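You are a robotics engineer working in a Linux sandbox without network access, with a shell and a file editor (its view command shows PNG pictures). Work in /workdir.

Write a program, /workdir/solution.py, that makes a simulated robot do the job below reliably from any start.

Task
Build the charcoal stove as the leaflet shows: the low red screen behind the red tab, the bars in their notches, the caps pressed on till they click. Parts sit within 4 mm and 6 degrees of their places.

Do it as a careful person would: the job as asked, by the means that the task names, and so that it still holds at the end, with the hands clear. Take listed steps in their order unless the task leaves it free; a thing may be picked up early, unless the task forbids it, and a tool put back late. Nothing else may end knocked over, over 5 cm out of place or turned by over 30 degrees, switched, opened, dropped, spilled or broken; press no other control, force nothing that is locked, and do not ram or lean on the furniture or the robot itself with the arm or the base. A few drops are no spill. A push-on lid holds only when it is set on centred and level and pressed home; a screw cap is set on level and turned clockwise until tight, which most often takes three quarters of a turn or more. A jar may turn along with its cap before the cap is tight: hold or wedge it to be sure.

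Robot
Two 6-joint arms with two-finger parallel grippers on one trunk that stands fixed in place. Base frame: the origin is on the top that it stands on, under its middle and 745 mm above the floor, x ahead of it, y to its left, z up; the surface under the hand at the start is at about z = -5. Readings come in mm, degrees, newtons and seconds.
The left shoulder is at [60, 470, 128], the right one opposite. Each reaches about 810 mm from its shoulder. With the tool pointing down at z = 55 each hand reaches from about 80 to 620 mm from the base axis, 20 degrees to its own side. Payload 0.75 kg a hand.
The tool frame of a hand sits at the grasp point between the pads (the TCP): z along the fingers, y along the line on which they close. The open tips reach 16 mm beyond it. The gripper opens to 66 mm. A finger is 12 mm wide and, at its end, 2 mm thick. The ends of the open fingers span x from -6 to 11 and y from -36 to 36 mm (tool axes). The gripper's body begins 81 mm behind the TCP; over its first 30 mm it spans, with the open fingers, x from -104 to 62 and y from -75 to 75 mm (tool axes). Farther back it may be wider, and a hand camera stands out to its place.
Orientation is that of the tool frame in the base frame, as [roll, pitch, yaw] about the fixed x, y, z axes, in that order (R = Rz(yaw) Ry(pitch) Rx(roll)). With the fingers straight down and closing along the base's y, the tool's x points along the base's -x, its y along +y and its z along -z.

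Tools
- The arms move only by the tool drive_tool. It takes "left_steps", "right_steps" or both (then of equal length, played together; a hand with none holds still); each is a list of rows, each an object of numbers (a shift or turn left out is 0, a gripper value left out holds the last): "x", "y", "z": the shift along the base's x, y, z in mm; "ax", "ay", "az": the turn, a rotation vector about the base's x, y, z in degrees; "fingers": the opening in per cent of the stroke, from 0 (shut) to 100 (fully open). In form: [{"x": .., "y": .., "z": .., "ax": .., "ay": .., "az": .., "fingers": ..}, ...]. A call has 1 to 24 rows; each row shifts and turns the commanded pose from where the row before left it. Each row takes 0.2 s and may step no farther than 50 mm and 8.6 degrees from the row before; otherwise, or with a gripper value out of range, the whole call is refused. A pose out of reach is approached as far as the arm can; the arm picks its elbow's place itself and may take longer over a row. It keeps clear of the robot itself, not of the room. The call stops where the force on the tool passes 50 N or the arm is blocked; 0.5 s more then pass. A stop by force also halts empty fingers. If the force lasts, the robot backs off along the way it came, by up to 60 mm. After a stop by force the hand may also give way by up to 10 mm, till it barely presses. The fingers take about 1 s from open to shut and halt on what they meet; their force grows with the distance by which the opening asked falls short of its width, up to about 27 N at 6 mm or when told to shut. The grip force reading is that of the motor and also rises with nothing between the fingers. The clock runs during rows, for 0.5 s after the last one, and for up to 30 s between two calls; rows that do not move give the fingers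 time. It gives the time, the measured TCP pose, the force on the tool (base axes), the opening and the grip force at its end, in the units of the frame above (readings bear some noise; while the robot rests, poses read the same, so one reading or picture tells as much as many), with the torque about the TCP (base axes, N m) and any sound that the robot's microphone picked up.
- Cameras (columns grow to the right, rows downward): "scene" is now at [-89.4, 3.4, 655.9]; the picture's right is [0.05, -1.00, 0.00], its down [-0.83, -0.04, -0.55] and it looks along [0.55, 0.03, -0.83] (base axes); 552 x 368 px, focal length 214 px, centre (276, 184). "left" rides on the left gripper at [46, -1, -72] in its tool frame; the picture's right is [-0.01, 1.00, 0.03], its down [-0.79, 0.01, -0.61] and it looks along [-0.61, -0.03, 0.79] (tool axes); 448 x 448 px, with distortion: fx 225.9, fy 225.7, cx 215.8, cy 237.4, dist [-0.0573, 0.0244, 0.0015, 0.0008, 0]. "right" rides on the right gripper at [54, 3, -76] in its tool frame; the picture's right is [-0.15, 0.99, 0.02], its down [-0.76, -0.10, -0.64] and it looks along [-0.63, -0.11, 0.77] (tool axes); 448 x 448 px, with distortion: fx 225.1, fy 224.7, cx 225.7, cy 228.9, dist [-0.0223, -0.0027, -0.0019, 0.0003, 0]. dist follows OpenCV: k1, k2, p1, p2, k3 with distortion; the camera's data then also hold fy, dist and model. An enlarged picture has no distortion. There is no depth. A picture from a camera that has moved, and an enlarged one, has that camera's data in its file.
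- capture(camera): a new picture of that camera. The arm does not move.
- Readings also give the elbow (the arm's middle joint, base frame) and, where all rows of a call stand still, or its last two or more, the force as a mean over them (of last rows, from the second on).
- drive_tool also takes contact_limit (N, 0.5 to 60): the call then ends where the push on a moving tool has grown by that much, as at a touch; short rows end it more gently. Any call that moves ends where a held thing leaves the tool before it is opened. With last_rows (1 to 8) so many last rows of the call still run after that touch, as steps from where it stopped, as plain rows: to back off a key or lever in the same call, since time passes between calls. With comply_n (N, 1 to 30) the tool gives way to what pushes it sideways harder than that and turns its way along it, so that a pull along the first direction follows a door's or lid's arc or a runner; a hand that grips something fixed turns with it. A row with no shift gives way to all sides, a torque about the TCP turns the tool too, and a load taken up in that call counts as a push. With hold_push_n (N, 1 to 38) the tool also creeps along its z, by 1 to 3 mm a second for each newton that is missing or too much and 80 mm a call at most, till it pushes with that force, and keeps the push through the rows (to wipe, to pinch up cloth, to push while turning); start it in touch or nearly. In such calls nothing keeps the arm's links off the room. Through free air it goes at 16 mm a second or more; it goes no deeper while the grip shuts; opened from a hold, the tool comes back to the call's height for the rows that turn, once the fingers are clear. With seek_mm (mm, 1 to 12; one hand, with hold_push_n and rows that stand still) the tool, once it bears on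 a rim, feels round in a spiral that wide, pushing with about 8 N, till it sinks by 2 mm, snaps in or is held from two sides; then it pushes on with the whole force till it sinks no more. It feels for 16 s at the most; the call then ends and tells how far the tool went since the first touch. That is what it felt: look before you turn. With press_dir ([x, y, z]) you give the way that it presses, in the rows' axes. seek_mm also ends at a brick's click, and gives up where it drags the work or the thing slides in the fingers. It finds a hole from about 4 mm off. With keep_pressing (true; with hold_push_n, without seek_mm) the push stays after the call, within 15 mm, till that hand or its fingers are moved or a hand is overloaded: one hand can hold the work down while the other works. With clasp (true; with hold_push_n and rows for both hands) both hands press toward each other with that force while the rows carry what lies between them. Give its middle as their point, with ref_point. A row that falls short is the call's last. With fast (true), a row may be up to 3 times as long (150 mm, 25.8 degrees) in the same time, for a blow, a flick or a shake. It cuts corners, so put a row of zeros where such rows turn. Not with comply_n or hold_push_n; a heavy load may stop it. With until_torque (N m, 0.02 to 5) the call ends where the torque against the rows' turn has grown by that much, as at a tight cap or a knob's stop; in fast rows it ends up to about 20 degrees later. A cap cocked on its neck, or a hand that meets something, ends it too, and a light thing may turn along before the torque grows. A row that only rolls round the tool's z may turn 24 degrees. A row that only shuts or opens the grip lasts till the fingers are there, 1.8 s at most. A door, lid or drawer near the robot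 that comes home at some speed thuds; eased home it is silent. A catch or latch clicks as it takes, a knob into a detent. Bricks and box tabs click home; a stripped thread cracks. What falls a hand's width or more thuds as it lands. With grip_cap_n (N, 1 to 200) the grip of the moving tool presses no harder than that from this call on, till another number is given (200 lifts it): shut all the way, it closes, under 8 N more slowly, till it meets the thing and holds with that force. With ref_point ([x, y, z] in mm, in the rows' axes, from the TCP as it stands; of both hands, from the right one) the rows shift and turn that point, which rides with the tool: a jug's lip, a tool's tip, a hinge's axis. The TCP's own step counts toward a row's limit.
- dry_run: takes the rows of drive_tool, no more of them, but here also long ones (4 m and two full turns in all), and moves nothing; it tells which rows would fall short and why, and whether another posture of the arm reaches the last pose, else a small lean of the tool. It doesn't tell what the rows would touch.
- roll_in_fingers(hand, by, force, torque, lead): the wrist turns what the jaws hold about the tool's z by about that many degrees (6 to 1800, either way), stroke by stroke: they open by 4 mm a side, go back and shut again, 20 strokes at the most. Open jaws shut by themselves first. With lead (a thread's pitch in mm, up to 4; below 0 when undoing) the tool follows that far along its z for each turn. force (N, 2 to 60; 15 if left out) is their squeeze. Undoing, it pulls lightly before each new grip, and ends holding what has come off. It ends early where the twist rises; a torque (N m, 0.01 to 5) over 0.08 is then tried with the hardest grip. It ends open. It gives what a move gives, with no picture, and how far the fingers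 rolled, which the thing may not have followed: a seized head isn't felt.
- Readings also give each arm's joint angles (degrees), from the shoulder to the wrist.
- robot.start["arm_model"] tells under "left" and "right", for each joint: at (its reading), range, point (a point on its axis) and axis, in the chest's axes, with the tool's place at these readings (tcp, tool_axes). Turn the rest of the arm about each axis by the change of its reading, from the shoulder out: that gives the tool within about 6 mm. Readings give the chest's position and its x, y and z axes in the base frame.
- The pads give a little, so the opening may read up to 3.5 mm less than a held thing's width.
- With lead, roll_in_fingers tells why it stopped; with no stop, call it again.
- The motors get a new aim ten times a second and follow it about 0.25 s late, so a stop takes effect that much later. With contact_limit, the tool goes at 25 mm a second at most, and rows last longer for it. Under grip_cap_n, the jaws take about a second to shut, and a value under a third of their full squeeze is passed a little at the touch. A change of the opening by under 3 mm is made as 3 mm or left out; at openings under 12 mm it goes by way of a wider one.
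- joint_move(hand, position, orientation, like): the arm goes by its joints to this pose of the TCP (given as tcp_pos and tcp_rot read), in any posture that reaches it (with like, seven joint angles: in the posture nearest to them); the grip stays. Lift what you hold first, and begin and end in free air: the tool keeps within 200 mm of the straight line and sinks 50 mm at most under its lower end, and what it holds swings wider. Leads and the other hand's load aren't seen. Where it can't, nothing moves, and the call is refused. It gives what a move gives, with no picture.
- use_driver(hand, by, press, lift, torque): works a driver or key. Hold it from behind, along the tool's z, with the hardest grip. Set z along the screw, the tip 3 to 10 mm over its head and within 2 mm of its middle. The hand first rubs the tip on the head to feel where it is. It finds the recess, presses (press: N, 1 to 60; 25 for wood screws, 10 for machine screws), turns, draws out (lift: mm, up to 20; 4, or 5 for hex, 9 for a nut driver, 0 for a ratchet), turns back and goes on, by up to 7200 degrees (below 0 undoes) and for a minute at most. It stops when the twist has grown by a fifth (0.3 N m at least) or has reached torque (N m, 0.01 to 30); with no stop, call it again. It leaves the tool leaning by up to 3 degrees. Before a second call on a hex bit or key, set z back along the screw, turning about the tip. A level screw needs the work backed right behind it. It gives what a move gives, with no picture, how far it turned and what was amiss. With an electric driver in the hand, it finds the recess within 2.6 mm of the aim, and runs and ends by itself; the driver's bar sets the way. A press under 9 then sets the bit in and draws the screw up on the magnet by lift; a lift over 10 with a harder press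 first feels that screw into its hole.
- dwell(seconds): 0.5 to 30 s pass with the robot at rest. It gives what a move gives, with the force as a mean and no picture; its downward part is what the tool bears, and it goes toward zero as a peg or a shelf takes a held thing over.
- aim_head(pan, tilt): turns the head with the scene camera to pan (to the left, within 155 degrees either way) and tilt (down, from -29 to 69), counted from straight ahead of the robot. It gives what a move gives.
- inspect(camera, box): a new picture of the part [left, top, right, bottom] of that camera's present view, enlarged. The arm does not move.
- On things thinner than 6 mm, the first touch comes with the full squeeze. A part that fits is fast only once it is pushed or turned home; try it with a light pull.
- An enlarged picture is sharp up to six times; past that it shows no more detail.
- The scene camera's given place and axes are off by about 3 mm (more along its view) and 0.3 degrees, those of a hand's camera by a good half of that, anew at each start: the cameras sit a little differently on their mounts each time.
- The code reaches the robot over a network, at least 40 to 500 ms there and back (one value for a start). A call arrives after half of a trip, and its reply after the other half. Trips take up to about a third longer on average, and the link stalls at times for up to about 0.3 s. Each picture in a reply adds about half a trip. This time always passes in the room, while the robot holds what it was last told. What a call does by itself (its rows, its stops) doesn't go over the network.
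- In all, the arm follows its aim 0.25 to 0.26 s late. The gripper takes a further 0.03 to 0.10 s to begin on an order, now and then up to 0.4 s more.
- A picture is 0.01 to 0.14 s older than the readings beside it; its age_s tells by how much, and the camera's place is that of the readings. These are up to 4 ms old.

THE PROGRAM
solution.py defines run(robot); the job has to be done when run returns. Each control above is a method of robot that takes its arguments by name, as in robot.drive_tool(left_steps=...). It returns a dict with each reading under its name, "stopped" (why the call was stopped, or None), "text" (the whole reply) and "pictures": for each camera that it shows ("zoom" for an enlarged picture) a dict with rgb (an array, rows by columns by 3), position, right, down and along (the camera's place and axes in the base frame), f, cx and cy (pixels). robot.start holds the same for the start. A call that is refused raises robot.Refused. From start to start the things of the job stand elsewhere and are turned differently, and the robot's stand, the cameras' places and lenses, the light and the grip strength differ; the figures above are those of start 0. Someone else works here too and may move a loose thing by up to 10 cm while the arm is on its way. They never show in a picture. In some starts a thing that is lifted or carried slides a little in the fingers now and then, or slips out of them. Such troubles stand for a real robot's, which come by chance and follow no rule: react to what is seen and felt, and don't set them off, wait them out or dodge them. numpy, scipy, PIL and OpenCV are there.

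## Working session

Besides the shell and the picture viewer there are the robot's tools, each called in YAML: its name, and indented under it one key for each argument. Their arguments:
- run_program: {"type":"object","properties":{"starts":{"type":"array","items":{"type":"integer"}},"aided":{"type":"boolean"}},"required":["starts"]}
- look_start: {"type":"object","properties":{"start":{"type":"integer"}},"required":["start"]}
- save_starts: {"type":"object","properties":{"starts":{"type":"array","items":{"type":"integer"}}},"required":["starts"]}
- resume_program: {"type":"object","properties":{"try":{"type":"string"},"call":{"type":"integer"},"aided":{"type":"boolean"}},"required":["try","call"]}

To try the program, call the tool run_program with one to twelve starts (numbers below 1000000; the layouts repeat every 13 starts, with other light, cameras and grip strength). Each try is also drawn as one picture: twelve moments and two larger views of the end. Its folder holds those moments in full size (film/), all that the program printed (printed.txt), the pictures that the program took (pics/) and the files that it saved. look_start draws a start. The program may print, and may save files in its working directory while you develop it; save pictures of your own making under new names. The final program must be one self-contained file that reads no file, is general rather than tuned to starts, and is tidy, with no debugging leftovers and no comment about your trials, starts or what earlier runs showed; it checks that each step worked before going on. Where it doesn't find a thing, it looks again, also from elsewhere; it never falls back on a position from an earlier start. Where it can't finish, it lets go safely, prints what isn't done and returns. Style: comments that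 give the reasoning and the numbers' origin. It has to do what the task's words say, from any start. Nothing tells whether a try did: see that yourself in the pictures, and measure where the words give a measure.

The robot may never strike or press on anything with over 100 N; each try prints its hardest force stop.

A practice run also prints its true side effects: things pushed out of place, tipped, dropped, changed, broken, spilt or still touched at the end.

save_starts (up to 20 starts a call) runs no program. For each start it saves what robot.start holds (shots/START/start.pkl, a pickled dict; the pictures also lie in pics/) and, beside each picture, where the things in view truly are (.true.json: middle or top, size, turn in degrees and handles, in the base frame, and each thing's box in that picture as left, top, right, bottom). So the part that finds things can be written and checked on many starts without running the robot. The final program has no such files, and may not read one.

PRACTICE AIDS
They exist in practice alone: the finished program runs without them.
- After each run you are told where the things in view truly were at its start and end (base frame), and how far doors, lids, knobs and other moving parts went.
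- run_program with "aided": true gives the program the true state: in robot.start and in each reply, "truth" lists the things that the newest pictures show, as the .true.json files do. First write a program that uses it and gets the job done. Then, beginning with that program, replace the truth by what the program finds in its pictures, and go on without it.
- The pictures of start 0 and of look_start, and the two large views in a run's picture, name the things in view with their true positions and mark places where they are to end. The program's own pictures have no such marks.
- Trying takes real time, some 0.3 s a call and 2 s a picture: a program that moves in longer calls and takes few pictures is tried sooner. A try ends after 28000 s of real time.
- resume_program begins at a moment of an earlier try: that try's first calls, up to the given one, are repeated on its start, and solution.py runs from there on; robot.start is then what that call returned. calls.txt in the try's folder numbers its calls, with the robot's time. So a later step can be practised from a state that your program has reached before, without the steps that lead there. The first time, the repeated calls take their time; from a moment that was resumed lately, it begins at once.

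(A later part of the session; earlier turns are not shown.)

```bash
cd /workdir && cat src/i_build.py
```

```text
# ----------------------------------------------------------------------------
# Building
# ----------------------------------------------------------------------------
LEAN = [0, 0, 0, 0.6, 0.6, 0]  # the doubt in a seated post's pose; its socket lets it lean by 2 degrees at most


class Builder(Workshop):
    def __init__(self, robot):
        super().__init__(robot)
        self.mishaps = collections.Counter()  # by arm and grasp
        self.clicked = set()  # the seats of the caps that were heard to click
        self.presses = collections.Counter()  # by seat

    def vacant(self):
        """The seats that are still to be filled, and can be."""
        return [seat for seat in self.seats if not (seat.part or seat in self.clicked or self.shut_in(seat))]

    def unclicked(self):
        return [seat for seat in self.seats if seat.shape is CAP and seat.part and seat not in self.clicked]

    # ---- choosing part, hand and grasp

    def way_stations(self, shape):
        """Places where a part can be left for another hand or grasp."""
        if shape in SCREENS:  # a screen stands only in grooves
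            return [Place("way station", shape, seat.value, self.base, seat.entry) for seat in self.vacant() if seat.shape in SCREENS
                    and all(norm((part.pose - seat.pose)[:2, 3]) > 30 for part in self.parts(*SCREENS))]
        room, view, stations = self.room(self.arms[0]), self.overview, []

        def drawback(p):  # both hands reach best in front of the robot, and the table should look bare
            patch = view.pixels(apply(self.table.pose, p + spots(range(-30, 31, 6), range(-30, 31, 6), [0])))
            return norm((p - 150 * X) * [1, 2, 0]) - 300 * view.at(view.masks["plain"], patch).mean()

        grid = sorted(spots(range(90, 420, 30), range(-150, 151, 30), [0]), key=drawback)
        for rest in shape.rests:
            upright = rest[2, 2] > 0.5
            for yaw in np.arange(0, 360 / (shape.symmetry if upright else 1), 45):
                R = turn(Z * yaw) @ rest
                points = shape.skin * self.k @ R.T
                chosen = []
                for p in np.array(grid) - Z * points[:, 2].min():
                    if (len(chosen) < (3 if upright else 1) and all(norm(p - other) > 55 for other in chosen)
                            and room.gap(apply(self.table.pose, p + points)) > 30):
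                        chosen.append(p)
                stations += [Place("way station", shape, pose(p, R), self.table, 0.0) for p in chosen]
        return stations

    def depth_of(self, part):
        """How far the part has to rise to be free of what is round it."""
        room, points = self.room(self.arms[0], part), apply(part.pose, part.shape.skin * self.k)
        least = 16 if part.shape is POST or part.shape in SCREENS else 0  # holders and rack
        return max([least] + [h + 2 for h in range(0, 130, 2) if room.gap(points + Z * h) < 1])

    def plan(self, seat):
        """The next move toward filling the seat. What has strayed is taken first, before it gets in the way."""
        loose = [part for part in self.parts(seat.shape) if all(other.part is not part for other in self.seats)]
        stations = self.way_stations(seat.shape)
        for stray in [part for part in loose if part in self.strays] + [None]:
            parts = [stray] if stray else [part for part in loose if part not in self.strays]
            starts = [Place("old place", part.shape, part.value, part.parent, self.depth_of(part), part) for part in parts]
            planner = Planner(seat.shape, self.arms, lambda arm, part: self.room(arm, part or stray), self.mishaps)
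            move = starts and planner.first_move(starts, stations, seat)
            if move:
                log("plan", seat.name, "->", move.end.name, move.arm.side, move.start.pose[:3, 3].round(), move.start.entry, move.end_hold.grasp.point, move.end_hold.grasp.tilt, move.cost)  #DBG
                return move
        raise Trouble(f"no {seat.shape.name} is {'within reach' if loose else 'found'}")

    # ---- picking up

    def pick(self, arm, place, hold):
        sight, belief, part, width = self.sight, self.belief, place.part, hold.grasp.width * self.k
        self.travel(arm, part.pose @ hold.back)
        if arm.opening < STROKE - 5:
            arm.fingers(STROKE)
        belief.loosen(part, [2, 2, 0.3, 2 if part.shape in SCREENS else 0.2, 0.2, 4 if part.shape is POST else 1])
        before = part.pose  #DBG
        if not sight.fit([sight.look(arm.camera, sight.outline(part), 15)], [part], 0.6 if part in self.strays else 0.7):
            raise Trouble(f"the {part.shape.name} is not where it was")
        log("seen", offset(before, part.pose).round(1), vs_truth(self, part))  #DBG
        arm.fingers(width + hold.grasp.slack)
        grip, way = part.pose @ hold.tool, unit((part.pose @ (hold.back - hold.tool))[:3, 3])
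        arm.straight(part.pose @ hold.back, shifted(grip, 20 * way))
        arm.approach(grip, 12 * way, 1.8, tries=3)
        if arm.miss(grip) > 5:
            raise Trouble(f"the fingers do not get round the {part.shape.name}")
        arm.fingers(0)
        log("grip", arm.opening, width, arm.reading[arm.side + "_grasp_force"], offset(grip, arm.pose))  #DBG
        if not width - 4.5 < arm.opening < width + 2.5:
            raise Trouble(f"the fingers missed the {part.shape.name}")
        # The pads centre the part and square it with themselves.
        d = offset(grip, arm.pose) * [1, 0, 1, 0, 1, 0]
        place.value, part.value, part.parent, arm.load, arm.clicked = part.value, inv(nudged(hold.tool, d)), arm, part, False
        belief.reset(part, [1.5, 1.2, 1.5, 1, 2, 1], about=inv(part.value) @ pose(10 * Z))
        if part.shape is BAR:
            self.drag_out(arm)

    def drag_out(self, arm):
        """A bar that has slid under the plate or a screen is dragged out by the shortest clear way."""
        bar, room = arm.load, self.room(arm)
        spine = apply(bar.pose, spots(range(-115, 116), [0], [12]) * self.k)
        stove = [self.base] + [seat.part for seat in self.seats if seat.part]

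        def gap(shift):
            q = arm.solve(shifted(arm.pose, shift))
            return -np.inf if q is None else min(0, *room.gaps(q, arm.opening))

        ways = [flat_pose(0, 0, 0, yaw_of(bar.pose) + yaw)[:3, 0] for yaw in (0, 90, 180, 270)]
        for distance in range(0, 240, 10):
            ways = [way for way in ways if gap(way * distance) >= gap(0) - 3]
            for way in ways:
                if not any(blocked(t.shape.boxes * self.k, apply(inv(t.pose), spine + way * distance), 1e5 * Z, 0).any() for t in stove):
                    if distance:
                        arm.straight(shifted(arm.pose, way * (distance + 8)), step=8, touching=True)
                    return
        raise Trouble("a bar is caught under the stove")

    # ---- putting in

    def above(self, arm, place, hold, height):
        """The tool's pose with its load so high over the place, turned as the hold has it."""
        held = arm.load.value
        return shifted(self.seated_pose(place.pose @ hold.tool @ held, place) @ inv(held), Z * height)

    def eye_up(self, arm, place):
        """See how the load sits in the fingers, and how the hand stands to the stove. Returns the corners' heights."""
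        sight, belief, part = self.sight, self.belief, arm.load
        views = sight.close_ups(part, place)
        was = part.value  #DBG
        guides = [seat.part for seat in self.neighbours(place)]
        if place.parent in guides:
            belief.loosen(place.parent, LEAN)
        sight.fit(views, [self.base] + guides, 0.55)
        # Between the pads a part can slide two ways and pivot. Most edges of a long part
        # still match after a slide along it, so a middling match is tried with more doubt.
        before, best, after = belief.save(), 0.4, None
        for doubt in (1, 3, 7):
            belief.loosen(part, [3 * doubt, 0.2, 3 * doubt, 0.3, 4 * min(doubt, 3), 0.3], about=inv(part.value) @ pose(10 * Z))
            if quality := sight.fit(views, [part], best + 0.05):
                best, after = quality, belief.save()
            belief.restore(before)
            if best > 0.87:
                break
        if not after:
            raise Trouble(f"the {part.shape.name} is not seen in the hand")
        belief.restore(after)
        log("inhand", offset(inv(was), inv(part.value)).round(1), round(best, 2), "misfit", self.misfit(part, place)[[0, 3]].ravel(), vs_truth(self, part))  #DBG
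        return self.misfit(part, place)[:, 2]

    def enter(self, arm, place, hold):
        """Bring the load over the place and thread it into what guides it."""
        above = functools.partial(self.above, arm, place, hold)
        arm.straight(shifted(arm.pose, Z * (self.depth_of(arm.load) + 16)), step=8, touching=True)
        self.travel(arm, above(place.entry + 20))
        self.eye_up(arm, place)
        if not place.entry:
            return
        for attempt in range(7):
            aside = turn(Z * 72 * attempt) @ X * (1.2 if attempt > 1 else 0)  # after two misses, feel round
            arm.approach(shifted(above(place.entry + 8), aside), 12 * Z, 1.8)
            arm.straight(shifted(above(max(place.entry - 11, -1)), aside), step=3, touching=True)
            if arm.clicked or self.eye_up(arm, place).max() < max(place.entry - 6.5, 4):  # past the chamfers
                return
            arm.straight(shifted(arm.pose, 12 * Z), above(place.entry + 20), step=6)
        raise Trouble(f"the {arm.load.shape.name} does not go in")

    def bear_down(self, arm, forces, done):
        """Press ever harder till it is done, then ease off."""
        for newtons in forces:
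            if done() or norm(arm.reading[arm.side + "_force"]) > 40:  # the robot breaks off at 50 N
                break
            arm.press(newtons)
        if newtons > forces[0]:
            arm.press(forces[0] / 2)

    def lower(self, arm, place, hold):
        """Let the load down its guides, stage by stage so that it is straightened before it wedges."""
        part, above = arm.load, functools.partial(self.above, arm, place, hold)

        def height():
            return self.misfit(part, place)[:, 2].mean()

        for _ in range(8):
            if height() < 18:
                break
            aim = max(height() - 28, 8)
            arm.straight(above(aim), step=5, touching=True)
            if self.eye_up(arm, place).mean() > aim + 7:
                arm.straight(above(height() + 2), step=5, touching=True)
        else:
            raise Trouble(f"the {part.shape.name} is wedged")
        arm.straight(above(-1), step=4, touching=True)
        self.bear_down(arm, (4, 8), lambda: height() < 1.2)

    def thumb(self, seat):
        """Press a cap home. The arm is softest sideways, so the fingertips stand astride the dome that way."""
        cap, astride = seat.part, 14.0

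        def tool(arm, tilt, spin):
            x, y, _ = cap.pose[:3, 3] - arm.shoulder
            R = turn(Z * (np.arctan2(y, x) / DEG + spin)) @ DOWN @ turn(Y * tilt)
            corner = TIP * Z - np.clip(40 * R[2, 0], -5, 5) * X  # of tilted fingers, the lowest one
            return pose(apply(cap.pose, Z * 15 * self.k) - R @ corner, R)

        def cost(way):
            (arm, tilt, spin), T = way, tool(*way)
            room = self.room(arm, cap)
            posture = max(strain(arm, P) + room.risk(P, astride) for P in (T, shifted(T, 25 * Z)))
            return posture + (tilt / 20) ** 2 + (spin / 40) ** 2 + self.mishaps[way]

        self.presses[seat] += 1
        way = min(itertools.product(self.arms, range(-48, 13, 12), range(-90, 91, 30)), key=cost)
        arm = way[0]
        log("thumb", arm.side, way[1:], cost(way))  #DBG
        if cost(way) == np.inf:
            raise Trouble(f"the {seat.name} is out of reach")
        self.travel(arm, shifted(tool(*way), 25 * Z))
        self.belief.loosen(cap, [1, 1, 0.5, 0, 0, 0])
        self.sight.fit(self.sight.close_ups(cap), [cap])
        arm.fingers(astride)
        arm.approach(shifted(tool(*way), 10 * Z), 12 * Z, 2)
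        arm.clicked = False
        arm.straight(tool(*way), step=4, touching=True)
        touch = arm.pose
        self.bear_down(arm, range(8, 65, 5), lambda: arm.clicked or (abs(arm.pose - touch)[:3, 3] > [8, 8, 4]).any())  # or it slips off
        arm.straight(shifted(arm.pose, 25 * Z))
        if arm.clicked:
            self.clicked.add(seat)
        else:
            self.mishaps[way] += 3

    def let_go(self, arm, hold):
        """Open the fingers and draw them back the way they came."""
        part, arm.load = arm.load, None
        if part:
            part.value, part.parent = inv(self.table.pose) @ part.pose, self.table
            self.belief.reset(part, 1)
        arm.fingers(hold.grasp.width * self.k + hold.grasp.slack)
        arm.straight(arm.pose @ inv(hold.tool) @ hold.back)

    def put(self, arm, place, hold):
        part = arm.load
        self.enter(arm, place, hold)
        with contextlib.suppress(Trouble):  # what wedges slides home once it is let go; pulling would lift the posts
            self.lower(arm, place, hold)
        self.let_go(arm, hold)
        part.value, part.parent = inv(place.parent.pose) @ self.seated_pose(part.pose, place), place.parent
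        self.belief.unsettle(part)
        seen = self.sight.fit(self.sight.close_ups(part), [part])
        log("placed", seen, self.misfit(part, place)[[0, 3]].ravel(), arm.clicked, vs_truth(self, part))  #DBG
        if not seen or place.parent is not self.table and not self.sits(part, place):
            raise Trouble(f"the {part.shape.name} does not sit right")
        if arm.clicked and self.misfit(part, place)[:, 2].mean() < 0.4:  # till it has clicked, a cap stands 1 mm proud
            self.clicked.add(place)
        if place.parent is self.table:
            self.settle(part)
        else:
            self.snap(part, place)

    def set_down(self, arm):
        """The last resort: lower the load onto whatever is under it."""
        room, T = self.room(arm), arm.pose
        while (q := arm.solve(shifted(T, -3 * Z))) is not None and min(room.gaps(q, arm.opening)) > 0:
            T = shifted(T, -3 * Z)
        arm.straight(T, step=5, touching=True)

    # ---- the whole job

    def carry_out(self, move):
        """Make a move. However it ends, the hand is empty afterwards."""
        arm, grasp = move.arm, move.end_hold.grasp
        try:
            self.pick(arm, move.start, move.start_hold)
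            held = arm.opening
            for _ in range(2):
                try:
                    return self.put(arm, move.end, move.end_hold)
                except Trouble as trouble:
                    if not arm.load or arm.opening < 0.7 * held:
                        raise
                    print("Trying again:", trouble)
                    self.mishaps[arm, grasp] += 1
            self.put(arm, move.start, move.start_hold)
            raise Trouble(f"the {move.end.shape.name} had to be put back")
        except Trouble:
            self.mishaps[arm, grasp] += 0.5
            if arm.load and arm.opening > 1:
                with contextlib.suppress(Trouble):
                    self.set_down(arm)
            self.let_go(arm, move.start_hold)
            raise

    def build(self):
        """Fill the seats in their order. Stock is taken at first, after every setback, and at the end."""
        origin, setbacks = None, collections.Counter()
        while max(setbacks.values(), default=0) < 4 and sum(setbacks.values()) < 25:
            try:
                self.take_stock(origin)
                unpressed = [seat for seat in self.unclicked() if self.presses[seat] < 4]
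                if not unpressed + self.vacant():
                    return
                for seat in unpressed + self.vacant():
                    for _ in range(6):  # way stations and second tries included
                        if not seat.part:
                            move = self.plan(seat)
                            origin = move.start
                            self.carry_out(move)
                            origin = None
                    if not seat.part:
                        raise Trouble(f"the {seat.name} does not get to its seat")
                    if seat in self.unclicked():
                        self.thumb(seat)
            except Trouble as trouble:
                print("Setback:", trouble)
                setbacks[str(trouble), len(self.vacant())] += 1

    def undone(self):
        if not self.seats:
            return ["the whole stove"]
        return [seat.name for seat in self.seats if not seat.part] + [f"{seat.name} (no click heard)" for seat in self.unclicked()]


def run(robot):
    robot = Spy(robot)  #DBG
    builder = Builder(robot)
    try:
        builder.prepare()
        checkpoint(builder, "prep")  #DBG
        builder.build()
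    except (Trouble, robot.Refused) as trouble:
        print("Giving up:", trouble)
    for arm in builder.arms:
        with contextlib.suppress(Trouble, robot.Refused):
            builder.park(arm)
    undone = builder.undone()
    print("Not done: " + ", ".join(undone) if undone else "The stove is built.")
```

```bash
cd /workdir && du -sh runs/* | sort -h | tail -5; ls runs/027_start50; du -sh runs/027_start50/*; for r in 001 002 003 005 006 007 008 009 010 011 012 013 014 015 016 017 018 019 020 021 022 023 024 025; do rm -rf runs/${r}_*/pics runs/${r}_*/dbg; done; rm -f runs/02[0-4]_*/record.pkl; df -h . | tail -1; du -sh runs
```

```text
1.9G	runs/024_start25
2.1G	runs/025_start31
2.8G	runs/027_start58
3.5G	runs/023_start5
3.9G	runs/023_start2
calls.txt
dbg
film
film.png
log.txt
moves.pkl
pics
printed.txt
record.pkl
solution.py
state_prep.pkl
stock1086.pkl
stock1142.pkl
stock121.pkl
stock515.pkl
stock603.pkl
stock669.pkl
stock732.pkl
stock827.pkl
stock88.pkl
stock886.pkl
stock958.pkl
stock995.pkl
28K	runs/027_start50/calls.txt
44M	runs/027_start50/dbg
3.1M	runs/027_start50/film
1.5M	runs/027_start50/film.png
92K	runs/027_start50/log.txt
1.4M	runs/027_start50/moves.pkl
167M	runs/027_start50/pics
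4.0K	runs/027_start50/printed.txt
336M	runs/027_start50/record.pkl
112K	runs/027_start50/solution.py
72M	runs/027_start50/state_prep.pkl
84M	runs/027_start50/stock1086.pkl
84M	runs/027_start50/stock1142.pkl
81M	runs/027_start50/stock121.pkl
84M	runs/027_start50/stock515.pkl
84M	runs/027_start50/stock603.pkl
84M	runs/027_start50/stock669.pkl
84M	runs/027_start50/stock732.pkl
84M	runs/027_start50/stock827.pkl
62M	runs/027_start50/stock88.pkl
84M	runs/027_start50/stock886.pkl
84M	runs/027_start50/stock958.pkl
84M	runs/027_start50/stock995.pkl
/dev/vda        252G   54G   28G  66% /
52G	runs
```

```bash
cd /workdir && cat src/h_shop.py
```

```text
# ----------------------------------------------------------------------------
# The workshop: what is where
# ----------------------------------------------------------------------------
KIT = {GRATE: 2, POST: 4, TALL_SCREEN: 1, NOTCHED_SCREEN: 2, LOW_SCREEN: 1, BAR: 3, CAP: 4}


def around(point, reach):
    return np.array([point - reach, point + reach])


class Workshop:
    def __init__(self, robot):
        self.belief = Belief()
        self.arms = [Arm(robot, side, self.belief) for side in ("left", "right")]
        self.sight = Sight(robot, self.belief, self.arms)
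        self.table = self.belief.reset(Thing(None, flat_pose(0, 0, -5)), [0, 0, 5, 0, 0, 0])
        self.base = self.overview = None
        self.seats, self.strays, self.backdrops = [], set(), {}

    @property
    def k(self):
        return self.sight.k

    def room(self, arm, without=None):
        return Room(self.sight, self.table, arm, without)

    def parts(self, *shapes):
        return [thing for thing in self.sight.things if thing.shape in shapes]

    # ---- getting about

    def park(self, arm):
        if abs(arm.q - arm.parked).max() > 5:
            arm.follow(self.room(arm).route(arm.parked))
            arm.fingers(STROKE)
            self.belief.loosen(arm.slop, 6 * arm.SLOP)  # the arm is calibrated for working postures, not for this one

    def travel(self, arm, T):
        for other in self.arms:
            if other is not arm:
                self.park(other)
        goal = arm.solve(T)
        if goal is None:
            raise Trouble(f"the {arm.side} hand cannot reach that far")
        arm.follow(self.room(arm).route(goal))

    def vantages(self, arm, point):
        """Readings, in random order, at which the hand's camera looks at the point from free air; near ones come first."""
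        room, random = self.room(arm), self.sight.random
        sight_line = turn(Y * -17) @ Z  # the middle of what the fingers never hide
        for distance in np.r_[random.uniform(220, 330, 400), random.uniform(330, 500, 400)]:
            R = turn(np.r_[random.normal(0, 22, 2), 0]) @ turn(Z * random.uniform(-180, 180)) @ DOWN
            q = arm.solve(pose(point - R @ (arm.camera.value[:3, 3] + sight_line * distance), R), spare=10)
            if q is not None and q[0] < 85 and arm.outreach(q) < 590 and (R @ sight_line)[2] < -0.65 and room.margins(q).min() > 28:
                yield q

    # ---- getting to know the room

    def survey(self):
        """Wide views, from the head first and then from the resting hands."""
        for arm in self.arms:
            self.park(arm)
        self.overview = self.sight.survey(self.sight.head, np.vstack([spots([x], [-450, 720], [z]) for x, z in ((-20, 0), (650, 150))]))
        yield self.overview
        for arm in self.arms:
            yield self.sight.survey(arm.camera, spots([80, 520], [-250, 330], [0, 150]))

    def find_kit(self, view):
        """Look for everything where it waits in a kit that is laid out."""
        sight, belief, find = self.sight, self.belief, Finder(self.sight, view, self.table).find
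        self.base = find([BASE], flat_pose(0, 0, PLATE_TOP), scales=(0.93, 1.0, 1.07))
        if not self.base:
            return False
        belief.loosen(self.base, np.multiply([6, 6, 0.3, 0, 0, 0.3], 1 if view is self.overview else 6))
        k = self.k
        find(LEAFLETS, pose(R=turn(Y * 30)), around(self.base.pose[:3, 3] + 200 * X, [80, 200, 0]), range(-24, 25, 2), least=0.4)
        board = find([BOARD], pose(), yaws=range(-60, 60, 2), least=0.35)
        if board:
            for y in HOLDERS:
                post = belief.reset(Thing(POST, board.value @ flat_pose(0, y * k, BOARD_TOP * k), self.table), [2.5, 2.5, 0.3, 0.3, 0.3, 3])
                if sight.fit([view], [post], 0.35, only=[post]):
                    sight.things.append(post)
            for shape, x, z, reach in ((CAP, -100, BOARD_TOP, [100, 150, 0]), (BAR, -190, RAIL_TOP, 85)):
                for _ in range(KIT[shape]):
                    find([shape], flat_pose(0, 0, z * k), around(apply(board.pose, x * k * X), reach))
        racked = flat_pose(0, 0, RACK_FLOOR * k)
        low = find([LOW_SCREEN], racked)
        for shape in (NOTCHED_SCREEN, NOTCHED_SCREEN, TALL_SCREEN) if low else ():  # they stand side by side
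            find([shape], racked, around(low.pose[:3, 3], 150), yaw_of(low.pose) + np.arange(-6, 7, 2), least=0.4)
        for _ in range(KIT[GRATE]):
            find([GRATE], pose())
        return True

    def calibrate(self, arm, marks):
        """Look at known things, each time from where the arm's pose is least sure."""

        def doubt(q):
            levers = arm.levers(q)
            i = np.concatenate([self.belief.index[unknown] for unknown in levers])
            v, w = np.hsplit(np.vstack(list(levers.values())), 2)
            lever = np.c_[v + np.cross(w, arm.pose_at(q)[:3, 3]), 300 * w]
            return np.trace(lever.T @ self.belief.cov[np.ix_(i, i)] @ lever)

        choices = [(tuple(q), mark) for mark in marks for q in itertools.islice(self.vantages(arm, mark.pose[:3, 3]), 25)]
        seen = 0
        for _ in range(min(16, len(choices))):
            # The base comes first and often: its many edges are matched even while the arm is degrees off.
            q, mark = max(choices, key=lambda c: (c[1] is self.base or seen in (2, 4, 5), doubt(np.array(c[0]))))
            choices.remove((q, mark))
            with contextlib.suppress(Trouble):
                self.travel(arm, arm.pose_at(np.array(q)))
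                seen += self.sight.fit([self.sight.look(arm.camera, self.sight.outline(mark), 40)], marks, 0.6) > 0
            log("calib", arm.side, np.round(q), arm.offsets.value, self.k, self.table.pose[2, 3], self.base.pose[:3, 3])  #DBG
            if seen == 8:
                break
        if seen < 4:
            raise Trouble(f"the {arm.side} hand's camera does not recognise the kit")

    def refit(self, thing, only=None):
        """Match a thing afresh in the overview, so that its pose hangs together with that camera's errors."""
        self.belief.reset(thing, [0, 0, 0, 2.5 if thing.shape in SCREENS else 0.05, 0.05, 0])
        self.belief.loosen(thing, [9, 9, 0.2, 0, 0, 1.5], about=pose(R=thing.pose[:3, :3].T))
        self.sight.fit([self.overview], [thing], 0.35, only)

    def prepare(self):
        if not any(self.find_kit(view) for _ in range(2) for view in self.survey()):
            raise Trouble("the stove's base is not found")
        marks = self.parts(BASE, GRATE, BAR)
        for mark in marks[1:]:
            self.refit(mark)
        self.sight.fit([self.sight.look(self.sight.head, self.sight.outline(self.base), 2)], [self.base])
        for arm in self.arms:
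            self.calibrate(arm, marks)
        for thing in self.sight.things:  # the head camera is now known better, and with it all that it saw
            if thing not in marks:
                self.refit(thing, only=[thing])
        self.lay_out_seats()

    def lay_out_seats(self):
        """The parts' places on the base, in the leaflet's order."""
        sides = {"back": (1, 0), "left": (0, 1), "right": (0, -1), "front": (-1, 0)}
        posts = {f"{a} {b}": PITCH * np.add(sides[a], sides[b]) for a in ("back", "front") for b in ("left", "right")}
        drop = POST_TOP - SOCKET_TOP
        places = (
            [(side, GRATE, (0, TRAY_MIDDLE * sides[side][1], 0), 0, TRAY_TOP) for side in ("right", "left")]
            + [(corner, POST, (*p, 0), 0, SOCKET_TOP) for corner, p in posts.items()]
            + [(side, shape, (*np.multiply(sides[side], PITCH), SOCKET_TOP), 90 * sides[side][0], drop) for side, shape in (
                ("back", TALL_SCREEN), ("right", NOTCHED_SCREEN), ("left", NOTCHED_SCREEN), ("front", LOW_SCREEN))]
            + [(row, BAR, (x, 0, SOCKET_TOP + TALL - NOTCH_DEPTH), 90, NOTCH_DEPTH)
               for row, x in zip(("back", "middle", "front"), NOTCHES)]
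            + [(corner, CAP, (*p, POST_TOP), 0, PIN_TOP - POST_TOP) for corner, p in posts.items()])
        self.seats = [Place(f"{where} {shape.name}", shape, flat_pose(*np.multiply(p, self.k), yaw), self.base, entry * self.k)
                      for where, shape, p, yaw, entry in places]

    # ---- keeping track

    def seated_pose(self, T, place):
        """Of the poses that a part's symmetry allows at a place, the nearest to T."""
        spin = yaw_of(inv(place.pose) @ T)
        return place.pose @ flat_pose(0, 0, 0, spin - wrap(spin, 360 / place.shape.symmetry))

    def misfit(self, part, place):
        """How far each corner of the part's underside is from where the place has it."""
        underside = corners(part.shape.bounds)[::2] * self.k
        return apply(part.pose, underside) - apply(self.seated_pose(part.pose, place), underside)

    def sits(self, part, seat):
        """Once all the way down, a part is held true by its guides; beside them it would be a centimetre off.

        Only a bar is free along its length. The task allows 4 mm, of which 1 is left for the error of sight.
        """
        misfit = self.misfit(part, seat)
        along, _, up = misfit.mean(0) @ seat.pose[:3, :3]
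        return abs(misfit).max() < 6.5 and angle(part.pose[:3, 2], Z) < 15 and up < 3 and (part.shape is not BAR or abs(along) < 3)

    def snap(self, part, seat):
        """The guides tell a seated part's pose better than sight does."""
        T = self.seated_pose(part.pose, seat)
        along = offset(T, part.pose)[0] * (part.shape is BAR)
        part.value, part.parent, seat.part = inv(self.base.pose) @ T @ pose(along * X), self.base, part
        self.belief.reset(part, [0.5, 0.5, 0.3, 0.25, 0.25, 0.5])
        for pin in self.seats:  # a post may lean in its socket, and takes its cap's seat along
            if part.shape is POST and pin.name == seat.name.replace(POST.name, CAP.name):
                pin.value, pin.parent = pose(POST_TOP * self.k * Z), part

    def settle(self, part):
        """A part that seems to lie flat on the table does so exactly."""
        middle = pose(part.shape.bounds.mean(0) * self.k)
        T = part.pose @ middle
        if part.shape is BAR:  # it lies on one of its four like sides; its roll hardly shows
            roll = np.arctan2(T[2, 1], T[2, 2]) / DEG
            T = T @ pose(R=turn(X * (wrap(roll, 90) * (abs(wrap(roll, 90)) > 22) - roll)))
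        level = pose(T[:3, 3], T[:3, :3] @ turn(np.cross(T[2, :3].round(), T[2, :3]) / DEG)) @ inv(middle)
        height = apply(level, part.shape.skin * self.k)[:, 2].min() - self.table.pose[2, 3]
        lies = abs(T[2, :3]).max() > np.cos(3 * DEG) and abs(height) < 3.5
        part.value, part.parent = inv(self.table.pose) @ (shifted(level, -height * Z) if lies else T @ inv(middle)), self.table
        self.belief.reset(part, 0.5)

    def neighbours(self, place):
        """The filled seats whose parts guide a part into this place or lie over it."""
        way = apply(place.pose, place.shape.skin * self.k)
        return [seat for seat in self.seats if seat.part and seat is not place
                and box_distance(seat.shape.bulk * self.k, apply(inv(seat.pose), way)).min() < 4]

    def shut_in(self, seat):
        """Whether later parts are in the way, so that pulling at this one would take the stove apart."""
        return any(self.seats.index(other) > self.seats.index(seat) for other in self.neighbours(seat))

    def recognise(self, views, part):
        """Whether the part is still about where it was. Its pose is changed only if another matches clearly better."""
        hits, total = self.sight.tally(views, [part])
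        if total < 100:  # hidden
            return True
        saved = self.belief.save()
        self.belief.unsettle(part)
        moved = self.sight.fit(views, [part], max(0.75, hits / total + 0.12), only=[part])
        if moved:
            self.settle(part)
        else:
            self.belief.restore(saved)
        log("stock", part.shape.name, part.pose[:3, 3], round(total), hits / total, moved, vs_truth(self, part))  #DBG
        return moved or hits > 0.45 * total

    def hunt(self, views, area, hints, backdrops):
        """Search for the missing parts, also at the hints' poses and in the seats. Tells whether any are missing still."""
        for shape, count in KIT.items():
            poses = [hint.pose for hint in hints + self.seats if hint.shape is shape]
            while len(self.parts(shape)) < count and (T := Hunt(self.sight, views, self.table, shape, backdrops).find(area, poses)) is not None:
                part = Thing(shape, T)
                self.settle(part)
                self.sight.things.append(part)
                self.strays.add(part)
                log("hunted", part.shape.name, part.pose[:3, 3], part.pose[:3, 2], vs_truth(self, part))  #DBG
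        return len(self.parts(*KIT)) < sum(KIT.values())

    def take_stock(self, origin=None):
        """See where all the parts are now, and which seats are filled.

        The part that was to be taken from the origin is sought afresh: shifted by
        a rung or by its own width, a part still matches its old pose fairly well.
        """
        sight, views = self.sight, list(self.survey())
        sight.fit(views, [self.base] + [seat.part for seat in self.seats if seat.part], 0.3)
        debug_stock(self, views, origin and origin.part)  #DBG
        lost = [origin.part, origin] if origin else []
        lost += [part for part in self.parts(*KIT) if part not in lost and not self.recognise(views, part)]
        sight.things = [thing for thing in sight.things if thing not in lost]
        spot = (lost + [self.base])[0].pose[:3, 3] * [1, 1, 0]
        missing = all(self.hunt(views, area, lost, backdrops) for backdrops in (self.backdrops, {}) for area in (around(spot, 180), WORKTOP))
        if not missing and not self.backdrops:
            self.backdrops = {view.camera: sight.backdrop(view, self.parts(*KIT)) for view in views}
        # What is inside or behind something shows only to a hand that comes over it, and so does a toppled cap's hole.
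        toppled = [cap for cap in self.parts(CAP) if angle(cap.pose[:3, 2], Z) > 20]
        sight.things = [thing for thing in sight.things if thing not in toppled]
        lost, missing = lost + toppled, missing or bool(toppled)
        for point, arm in itertools.product([cap.pose[:3, 3] for cap in toppled] + [spot, self.base.pose[:3, 3]], self.arms):
            q = next(self.vantages(arm, point), None) if missing else None
            if q is not None:
                self.travel(arm, arm.pose_at(q))
                views = [self.overview, sight.look(arm.camera, corners(around(point, 180)))]
                missing = self.hunt(views, around(point, 180), lost, {sight.head: self.backdrops.get(sight.head)})
        for seat in self.seats:
            seat.part = None
            for part in self.parts(seat.shape):
                if self.sits(part, seat):
                    self.snap(part, seat)
```

```bash
cd /workdir && rm -f runs/02[0-5]_*/stock*.pkl runs/02[0-6]_*/record.pkl runs/02[0-6]_*/state_*.pkl; rm -rf runs/026_*/pics runs/026_*/dbg runs/027_*/pics; df -h . | tail -1; du -sh runs; cat mk.sh final.sh; ./mk.sh; python3 -c "import ast;ast.parse(open('solution.py').read())"
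```

```text
/dev/vda        252G   25G   57G  31% /
24G	runs
#!/bin/bash
cd /workdir; cat src/[a-i]*.py exp/dbg.py "$@" > solution.py
#!/bin/bash
cd /workdir; cat src/[a-i]*.py | grep -v '#DBG$' > solution.py; python3 -m py_compile solution.py && wc -l solution.py
```

run_program:
  starts: [62,63,64,65,66,67,68,69]
  aided: true

```text
start 62: the program ran to its end; ended at 1626 s after 939 calls; force stops 0; side effects: none; picture: runs/028_start62/film.png
truly, at the start (base frame, mm): coal grate middle [252.0, 383.0, 18.0], turned -116.0 degrees; coal grate middle [268.0, 533.0, 18.0], turned 165.0 degrees; low screen middle [442.0, 507.0, 35.0], turned -101.0 degrees; notched screen middle [553.0, 495.0, 56.0], turned -101.0 degrees; notched screen middle [515.0, 502.0, 56.0], turned -101.0 degrees; tall screen middle [478.0, 509.0, 56.0], turned -101.0 degrees; grooved post middle [470.0, -46.0, 70.0], turned 93.0 degrees; grooved post middle [473.0, -105.0, 70.0], turned -87.0 degrees; grooved post middle [476.0, -164.0, 70.0], turned 93.0 degrees; grooved post middle [480.0, -223.0, 70.0], turned 93.0 degrees; pot bar middle [253.0, -156.0, 22.0], turned 93.0 degrees; pot bar middle [290.0, -145.0, 22.0], turned 93.0 degrees; pot bar middle [337.0, -156.0, 22.0], turned 100.0 degrees; post cap middle [426.0, -66.0, 17.0], turned -54.0 degrees; post cap middle [386.0, -116.0, 17.0], turned -148.0 degrees; post cap middle [395.0, -185.0, 17.0], turned 138.0 degrees
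truly, at the end (base frame, mm): coal grate middle [373.0, 214.0, 35.0], turned -90.0 degrees; coal grate middle [373.0, 136.0, 35.0], turned 90.0 degrees; low screen middle [276.0, 176.0, 62.0], turned 90.0 degrees; notched screen middle [371.0, 79.0, 83.0], turned -180.0 degrees; notched screen middle [372.0, 271.0, 83.0], turned 0.0 degrees; tall screen middle [467.0, 177.0, 83.0], turned 90.0 degrees; grooved post middle [276.0, 79.0, 78.0], turned -180.0 degrees; grooved post middle [276.0, 271.0, 78.0], turned 0.0 degrees; grooved post middle [467.0, 80.0, 78.0], turned -90.0 degrees; grooved post middle [467.0, 272.0, 78.0], turned 180.0 degrees; pot bar middle [419.0, 175.0, 125.0], turned 90.0 degrees; pot bar middle [371.0, 177.0, 125.0], turned 90.0 degrees; pot bar middle [323.0, 176.0, 125.0], turned 90.0 degrees; post cap middle [276.0, 79.0, 138.0], turned -23.0 degrees; post cap middle [467.0, 272.0, 138.0], turned -79.0 degrees; post cap middle [276.0, 271.0, 138.0], turned 40.0 degrees
Setback: the grate is not where it was
Not done: back tall screen

start 63: the program ran to its end; ended at 1431 s after 820 calls; force stops 0; side effects: none; picture: runs/028_start63/film.png
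truly, at the start (base frame, mm): coal grate middle [108.0, 200.0, 13.0], turned 1.0 degrees; coal grate middle [280.0, 338.0, 13.0], turned 111.0 degrees; low screen middle [472.0, 376.0, 32.0], turned 101.0 degrees; notched screen middle [510.0, 384.0, 55.0], turned -79.0 degrees; notched screen middle [550.0, 392.0, 55.0], turned -79.0 degrees; tall screen middle [591.0, 400.0, 55.0], turned -79.0 degrees; grooved post middle [448.0, -118.0, 70.0], turned 98.0 degrees; grooved post middle [456.0, -182.0, 70.0], turned 9.0 degrees; grooved post middle [465.0, -245.0, 70.0], turned -175.0 degrees; grooved post middle [474.0, -309.0, 70.0], turned 98.0 degrees; pot bar middle [231.0, -238.0, 19.0], turned 100.0 degrees; pot bar middle [260.0, -227.0, 19.0], turned 99.0 degrees; pot bar middle [318.0, -237.0, 19.0], turned 112.0 degrees; post cap middle [378.0, -119.0, 12.0], turned -128.0 degrees; post cap middle [360.0, -211.0, 12.0], turned 26.0 degrees; post cap middle [376.0, -255.0, 12.0], turned -51.0 degrees
truly, at the end (base frame, mm): coal grate middle [339.0, 129.0, 32.0], turned 91.0 degrees; coal grate middle [340.0, 43.0, 32.0], turned 91.0 degrees; low screen middle [237.0, 85.0, 61.0], turned 90.0 degrees; notched screen middle [339.0, 189.0, 84.0], turned 1.0 degrees; notched screen middle [340.0, -18.0, 84.0], turned 0.0 degrees; tall screen middle [443.0, 87.0, 84.0], turned -90.0 degrees; grooved post middle [237.0, -19.0, 79.0], turned -180.0 degrees; grooved post middle [235.0, 188.0, 79.0], turned -89.0 degrees; grooved post middle [442.0, 190.0, 79.0], turned -89.0 degrees; grooved post middle [444.0, -17.0, 79.0], turned 90.0 degrees; pot bar middle [392.0, 87.0, 129.0], turned 90.0 degrees; pot bar middle [340.0, 87.0, 129.0], turned 90.0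 degrees; pot bar middle [288.0, 85.0, 129.0], turned -90.0 degrees; post cap middle [444.0, -17.0, 144.0], turned 132.0 degrees; post cap middle [442.0, 190.0, 144.0], turned -42.0 degrees; post cap middle [237.0, -19.0, 144.0], turned -21.0 degrees
The stove is built.

start 64: the program ran to its end; ended at 1366 s after 889 calls; force stops 0; side effects: none; picture: runs/028_start64/film.png
truly, at the start (base frame, mm): coal grate middle [258.0, 300.0, 17.0], turned 73.0 degrees; coal grate middle [266.0, 456.0, 17.0], turned -152.0 degrees; low screen middle [431.0, 461.0, 34.0], turned -97.0 degrees; notched screen middle [466.0, 457.0, 55.0], turned -97.0 degrees; notched screen middle [503.0, 452.0, 55.0], turned -97.0 degrees; tall screen middle [540.0, 447.0, 55.0], turned -97.0 degrees; grooved post middle [436.0, -95.0, 69.0], turned -93.0 degrees; grooved post middle [433.0, -153.0, 69.0], turned 87.0 degrees; grooved post middle [429.0, -211.0, 69.0], turned 87.0 degrees; grooved post middle [426.0, -269.0, 69.0], turned 91.0 degrees; pot bar middle [208.0, -170.0, 22.0], turned 87.0 degrees; pot bar middle [256.0, -176.0, 22.0], turned 80.0 degrees; pot bar middle [299.0, -160.0, 22.0], turned -95.0 degrees; post cap middle [363.0, -91.0, 16.0], turned 59.0 degrees; post cap middle [377.0, -132.0, 16.0], turned -105.0 degrees; post cap middle [356.0, -193.0, 16.0], turned -47.0 degrees
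truly, at the end (base frame, mm): coal grate middle [386.0, 55.0, 34.0], turned 83.0 degrees; coal grate middle [396.0, 133.0, 34.0], turned -97.0 degrees; low screen middle [297.0, 106.0, 60.0], turned 83.0 degrees; notched screen middle [403.0, 187.0, 81.0], turned 173.0 degrees; notched screen middle [379.0, 0.0, 81.0], turned -7.0 degrees; tall screen middle [483.0, 82.0, 81.0], turned -97.0 degrees; grooved post middle [472.0, -11.0, 76.0], turned -7.0 degrees; grooved post middle [285.0, 12.0, 76.0], turned 83.0 degrees; grooved post middle [309.0, 199.0, 76.0], turned 83.0 degrees; grooved post middle [495.0, 175.0, 76.0], turned -97.0 degrees; pot bar middle [438.0, 87.0, 122.0], turned 83.0 degrees; pot bar middle [391.0, 93.0, 122.0], turned 83.0 degrees; pot bar middle [344.0, 98.0, 122.0], turned -97.0 degrees; post cap middle [472.0, -11.0, 135.0], turned -36.0 degrees; post cap middle [309.0, 199.0, 135.0], turned -126.0 degrees; post cap middle [495.0, 175.0, 135.0], turned 32.0 degrees
Setback: stopped in row 5 (left hand): the held thing left the tool; the commanded pose is now the measured one
The stove is built.

start 65: the program ran to its end; ended at 1569 s after 829 calls; force stops 0; side effects: none; picture: runs/028_start65/film.png
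truly, at the start (base frame, mm): coal grate middle [310.0, 311.0, 15.0], turned 82.0 degrees; coal grate middle [321.0, 451.0, 15.0], turned 56.0 degrees; low screen middle [478.0, 376.0, 34.0], turned 86.0 degrees; notched screen middle [516.0, 374.0, 57.0], turned -94.0 degrees; notched screen middle [600.0, 367.0, 57.0], turned -94.0 degrees; tall screen middle [558.0, 370.0, 57.0], turned -94.0 degrees; grooved post middle [388.0, -165.0, 72.0], turned 81.0 degrees; grooved post middle [377.0, -229.0, 72.0], turned 81.0 degrees; grooved post middle [367.0, -293.0, 72.0], turned 81.0 degrees; grooved post middle [357.0, -357.0, 72.0], turned -6.0 degrees; pot bar middle [127.0, -221.0, 20.0], turned 81.0 degrees; pot bar middle [170.0, -224.0, 20.0], turned 76.0 degrees; pot bar middle [225.0, -231.0, 20.0], turned 80.0 degrees; post cap middle [313.0, -172.0, 14.0], turned -133.0 degrees; post cap middle [295.0, -235.0, 14.0], turned -114.0 degrees; post cap middle [297.0, -282.0, 14.0], turned 138.0 degrees
truly, at the end (base frame, mm): coal grate middle [351.0, 40.0, 34.0], turned 88.0 degrees; coal grate middle [353.0, 128.0, 34.0], turned 88.0 degrees; low screen middle [248.0, 87.0, 63.0], turned 88.0 degrees; notched screen middle [347.0, -20.0, 87.0], turned -2.0 degrees; notched screen middle [356.0, 189.0, 87.0], turned 178.0 degrees; tall screen middle [455.0, 81.0, 87.0], turned -92.0 degrees; grooved post middle [251.0, 192.0, 81.0], turned 88.0 degrees; grooved post middle [459.0, 185.0, 81.0], turned -2.0 degrees; grooved post middle [243.0, -17.0, 81.0], turned 88.0 degrees; grooved post middle [452.0, -24.0, 81.0], turned 88.0 degrees; pot bar middle [352.0, 86.0, 132.0], turned -92.0 degrees; pot bar middle [404.0, 83.0, 132.0], turned 88.0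 degrees; pot bar middle [299.0, 86.0, 132.0], turned -92.0 degrees; post cap middle [459.0, 185.0, 147.0], turned -125.0 degrees; post cap middle [452.0, -24.0, 147.0], turned 153.0 degrees; post cap middle [251.0, 192.0, 147.0], turned 131.0 degrees
Setback: stopped in row 8 (right hand): the held thing left the tool; the commanded pose is now the measured one
The stove is built.

start 66: the program ran to its end; ended at 1328 s after 844 calls; force stops 0; side effects: none; picture: runs/028_start66/film.png
truly, at the start (base frame, mm): coal grate middle [151.0, 332.0, 13.0], turned 96.0 degrees; coal grate middle [280.0, 465.0, 13.0], turned -96.0 degrees; low screen middle [433.0, 465.0, 31.0], turned 73.0 degrees; notched screen middle [547.0, 431.0, 54.0], turned -107.0 degrees; notched screen middle [508.0, 442.0, 54.0], turned -107.0 degrees; tall screen middle [469.0, 454.0, 54.0], turned -107.0 degrees; grooved post middle [377.0, -118.0, 69.0], turned 86.0 degrees; grooved post middle [373.0, -181.0, 69.0], turned 85.0 degrees; grooved post middle [369.0, -244.0, 69.0], turned 86.0 degrees; grooved post middle [365.0, -307.0, 69.0], turned 86.0 degrees; pot bar middle [130.0, -197.0, 18.0], turned 86.0 degrees; pot bar middle [176.0, -200.0, 18.0], turned 96.0 degrees; pot bar middle [235.0, -197.0, 18.0], turned 90.0 degrees; post cap middle [268.0, -139.0, 12.0], turned 48.0 degrees; post cap middle [299.0, -194.0, 12.0], turned 38.0 degrees; post cap middle [277.0, -243.0, 12.0], turned 47.0 degrees
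truly, at the end (base frame, mm): coal grate middle [352.0, 141.0, 31.0], turned 93.0 degrees; coal grate middle [357.0, 56.0, 31.0], turned -87.0 degrees; low screen middle [254.0, 93.0, 60.0], turned -87.0 degrees; notched screen middle [349.0, 201.0, 83.0], turned -177.0 degrees; notched screen middle [360.0, -3.0, 83.0], turned 3.0 degrees; tall screen middle [457.0, 105.0, 83.0], turned -87.0 degrees; grooved post middle [451.0, 206.0, 77.0], turned -177.0 degrees; grooved post middle [461.0, 3.0, 77.0], turned 3.0 degrees; grooved post middle [248.0, 195.0, 77.0], turned -177.0 degrees; grooved post middle [258.0, -8.0, 77.0], turned 93.0 degrees; pot bar middle [404.0, 101.0, 127.0], turned 93.0 degrees; pot bar middle [355.0, 100.0, 127.0], turned 93.0 degrees; pot bar middle [304.0, 96.0, 127.0], turned -87.0 degrees; post cap middle [451.0, 206.0, 141.0], turned -120.0 degrees; post cap middle [461.0, 3.0, 141.0], turned 130.0 degrees; post cap middle [248.0, 195.0, 141.0], turned 99.0 degrees
Setback: the grate is not where it was
The stove is built.

start 67: the program ran to its end; ended at 1268 s after 754 calls; force stops 0; side effects: none; picture: runs/028_start67/film.png
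truly, at the start (base frame, mm): coal grate middle [275.0, 460.0, 15.0], turned 91.0 degrees; coal grate middle [221.0, 632.0, 15.0], turned -77.0 degrees; low screen middle [427.0, 553.0, 34.0], turned 112.0 degrees; notched screen middle [464.0, 567.0, 58.0], turned -68.0 degrees; notched screen middle [503.0, 583.0, 58.0], turned -68.0 degrees; tall screen middle [542.0, 599.0, 58.0], turned -68.0 degrees; grooved post middle [505.0, 47.0, 73.0], turned 178.0 degrees; grooved post middle [505.0, -19.0, 73.0], turned -84.0 degrees; grooved post middle [505.0, -84.0, 73.0], turned 90.0 degrees; grooved post middle [506.0, -150.0, 73.0], turned 90.0 degrees; pot bar middle [253.0, -36.0, 20.0], turned 90.0 degrees; pot bar middle [296.0, -42.0, 20.0], turned 99.0 degrees; pot bar middle [364.0, -27.0, 20.0], turned 96.0 degrees; post cap middle [435.0, 34.0, 14.0], turned -47.0 degrees; post cap middle [440.0, -31.0, 14.0], turned 167.0 degrees; post cap middle [409.0, -87.0, 14.0], turned 130.0 degrees
truly, at the end (base frame, mm): coal grate middle [365.0, 291.0, 34.0], turned 91.0 degrees; coal grate middle [366.0, 203.0, 34.0], turned -89.0 degrees; low screen middle [259.0, 245.0, 64.0], turned 91.0 degrees; notched screen middle [363.0, 353.0, 88.0], turned -180.0 degrees; notched screen middle [365.0, 141.0, 88.0], turned 1.0 degrees; tall screen middle [471.0, 249.0, 88.0], turned -89.0 degrees; grooved post middle [472.0, 143.0, 82.0], turned 91.0 degrees; grooved post middle [260.0, 140.0, 82.0], turned 1.0 degrees; grooved post middle [258.0, 351.0, 82.0], turned -179.0 degrees; grooved post middle [469.0, 354.0, 82.0], turned -179.0 degrees; pot bar middle [417.0, 247.0, 134.0], turned 90.0 degrees; pot bar middle [364.0, 247.0, 134.0], turned 91.0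 degrees; pot bar middle [311.0, 246.0, 134.0], turned 91.0 degrees; post cap middle [469.0, 354.0, 149.0], turned -75.0 degrees; post cap middle [260.0, 140.0, 149.0], turned 158.0 degrees; post cap middle [258.0, 351.0, 149.0], turned -159.0 degrees
The stove is built.

start 68: the program ran to its end; ended at 1461 s after 884 calls; force stops 0; side effects: none; picture: runs/028_start68/film.png
truly, at the start (base frame, mm): coal grate middle [278.0, 310.0, 14.0], turned 100.0 degrees; coal grate middle [253.0, 511.0, 14.0], turned -13.0 degrees; low screen middle [447.0, 458.0, 32.0], turned 90.0 degrees; notched screen middle [567.0, 457.0, 55.0], turned -90.0 degrees; notched screen middle [485.0, 458.0, 55.0], turned -90.0 degrees; tall screen middle [526.0, 457.0, 55.0], turned -90.0 degrees; grooved post middle [482.0, -81.0, 70.0], turned -173.0 degrees; grooved post middle [488.0, -144.0, 70.0], turned -85.0 degrees; grooved post middle [494.0, -207.0, 70.0], turned 0.0 degrees; grooved post middle [500.0, -270.0, 70.0], turned 96.0 degrees; pot bar middle [248.0, -173.0, 19.0], turned 102.0 degrees; pot bar middle [299.0, -205.0, 19.0], turned 103.0 degrees; pot bar middle [346.0, -180.0, 19.0], turned 92.0 degrees; post cap middle [413.0, -76.0, 13.0], turned -43.0 degrees; post cap middle [414.0, -143.0, 13.0], turned -141.0 degrees; post cap middle [417.0, -230.0, 13.0], turned -54.0 degrees
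truly, at the end (base frame, mm): coal grate middle [353.0, 154.0, 32.0], turned 92.0 degrees; coal grate middle [355.0, 68.0, 32.0], turned -88.0 degrees; low screen middle [253.0, 109.0, 61.0], turned -88.0 degrees; notched screen middle [352.0, 213.0, 84.0], turned -178.0 degrees; notched screen middle [358.0, 9.0, 84.0], turned 2.0 degrees; tall screen middle [458.0, 114.0, 84.0], turned -88.0 degrees; grooved post middle [255.0, 6.0, 78.0], turned -88.0 degrees; grooved post middle [249.0, 211.0, 78.0], turned 2.0 degrees; grooved post middle [460.0, 11.0, 78.0], turned -88.0 degrees; grooved post middle [454.0, 216.0, 78.0], turned -178.0 degrees; pot bar middle [303.0, 110.0, 129.0], turned 92.0 degrees; pot bar middle [406.0, 112.0, 129.0], turned 92.0 degrees; pot bar middle [355.0, 112.0, 129.0], turned 92.0 degrees; post cap middle [460.0, 11.0, 143.0], turned -71.0 degrees; post cap middle [255.0, 6.0, 143.0], turned -131.0 degrees; post cap middle [249.0, 211.0, 143.0], turned 98.0 degrees
The stove is built.

start 69: the program ran to its end; ended at 1453 s after 719 calls; force stops 0; side effects: none; picture: runs/028_start69/film.png
truly, at the start (base frame, mm): coal grate middle [360.0, 498.0, 20.0], turned -177.0 degrees; coal grate middle [231.0, 622.0, 20.0], turned 100.0 degrees; low screen middle [474.0, 578.0, 39.0], turned 71.0 degrees; notched screen middle [511.0, 565.0, 63.0], turned -109.0 degrees; notched screen middle [592.0, 538.0, 63.0], turned -109.0 degrees; tall screen middle [552.0, 552.0, 63.0], turned -109.0 degrees; grooved post middle [461.0, 28.0, 78.0], turned 86.0 degrees; grooved post middle [457.0, -38.0, 78.0], turned -179.0 degrees; grooved post middle [453.0, -104.0, 78.0], turned 86.0 degrees; grooved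 post middle [449.0, -170.0, 78.0], turned 86.0 degrees; pot bar middle [201.0, -55.0, 25.0], turned 86.0 degrees; pot bar middle [251.0, -44.0, 25.0], turned -91.0 degrees; pot bar middle [289.0, -75.0, 25.0], turned 89.0 degrees; post cap middle [387.0, 9.0, 19.0], turned 31.0 degrees; post cap middle [352.0, -43.0, 19.0], turned -141.0 degrees; post cap middle [361.0, -118.0, 19.0], turned 79.0 degrees
truly, at the end (base frame, mm): coal grate middle [367.0, 197.0, 39.0], turned 89.0 degrees; coal grate middle [369.0, 284.0, 39.0], turned 89.0 degrees; low screen middle [262.0, 241.0, 69.0], turned -91.0 degrees; notched screen middle [367.0, 133.0, 93.0], turned -1.0 degrees; notched screen middle [370.0, 348.0, 93.0], turned -1.0 degrees; tall screen middle [474.0, 240.0, 93.0], turned 89.0 degrees; grooved post middle [476.0, 346.0, 87.0], turned 179.0 degrees; grooved post middle [260.0, 135.0, 87.0], turned -91.0 degrees; grooved post middle [263.0, 349.0, 87.0], turned 179.0 degrees; grooved post middle [473.0, 132.0, 87.0], turned -1.0 degrees; pot bar middle [422.0, 238.0, 139.0], turned 89.0 degrees; pot bar middle [369.0, 240.0, 139.0], turned -91.0 degrees; pot bar middle [316.0, 240.0, 139.0], turned -91.0 degrees; post cap middle [476.0, 346.0, 154.0], turned 60.0 degrees; post cap middle [473.0, 132.0, 154.0], turned -111.0 degrees; post cap middle [263.0, 349.0, 154.0], turned 20.0 degrees
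The stove is built.
```

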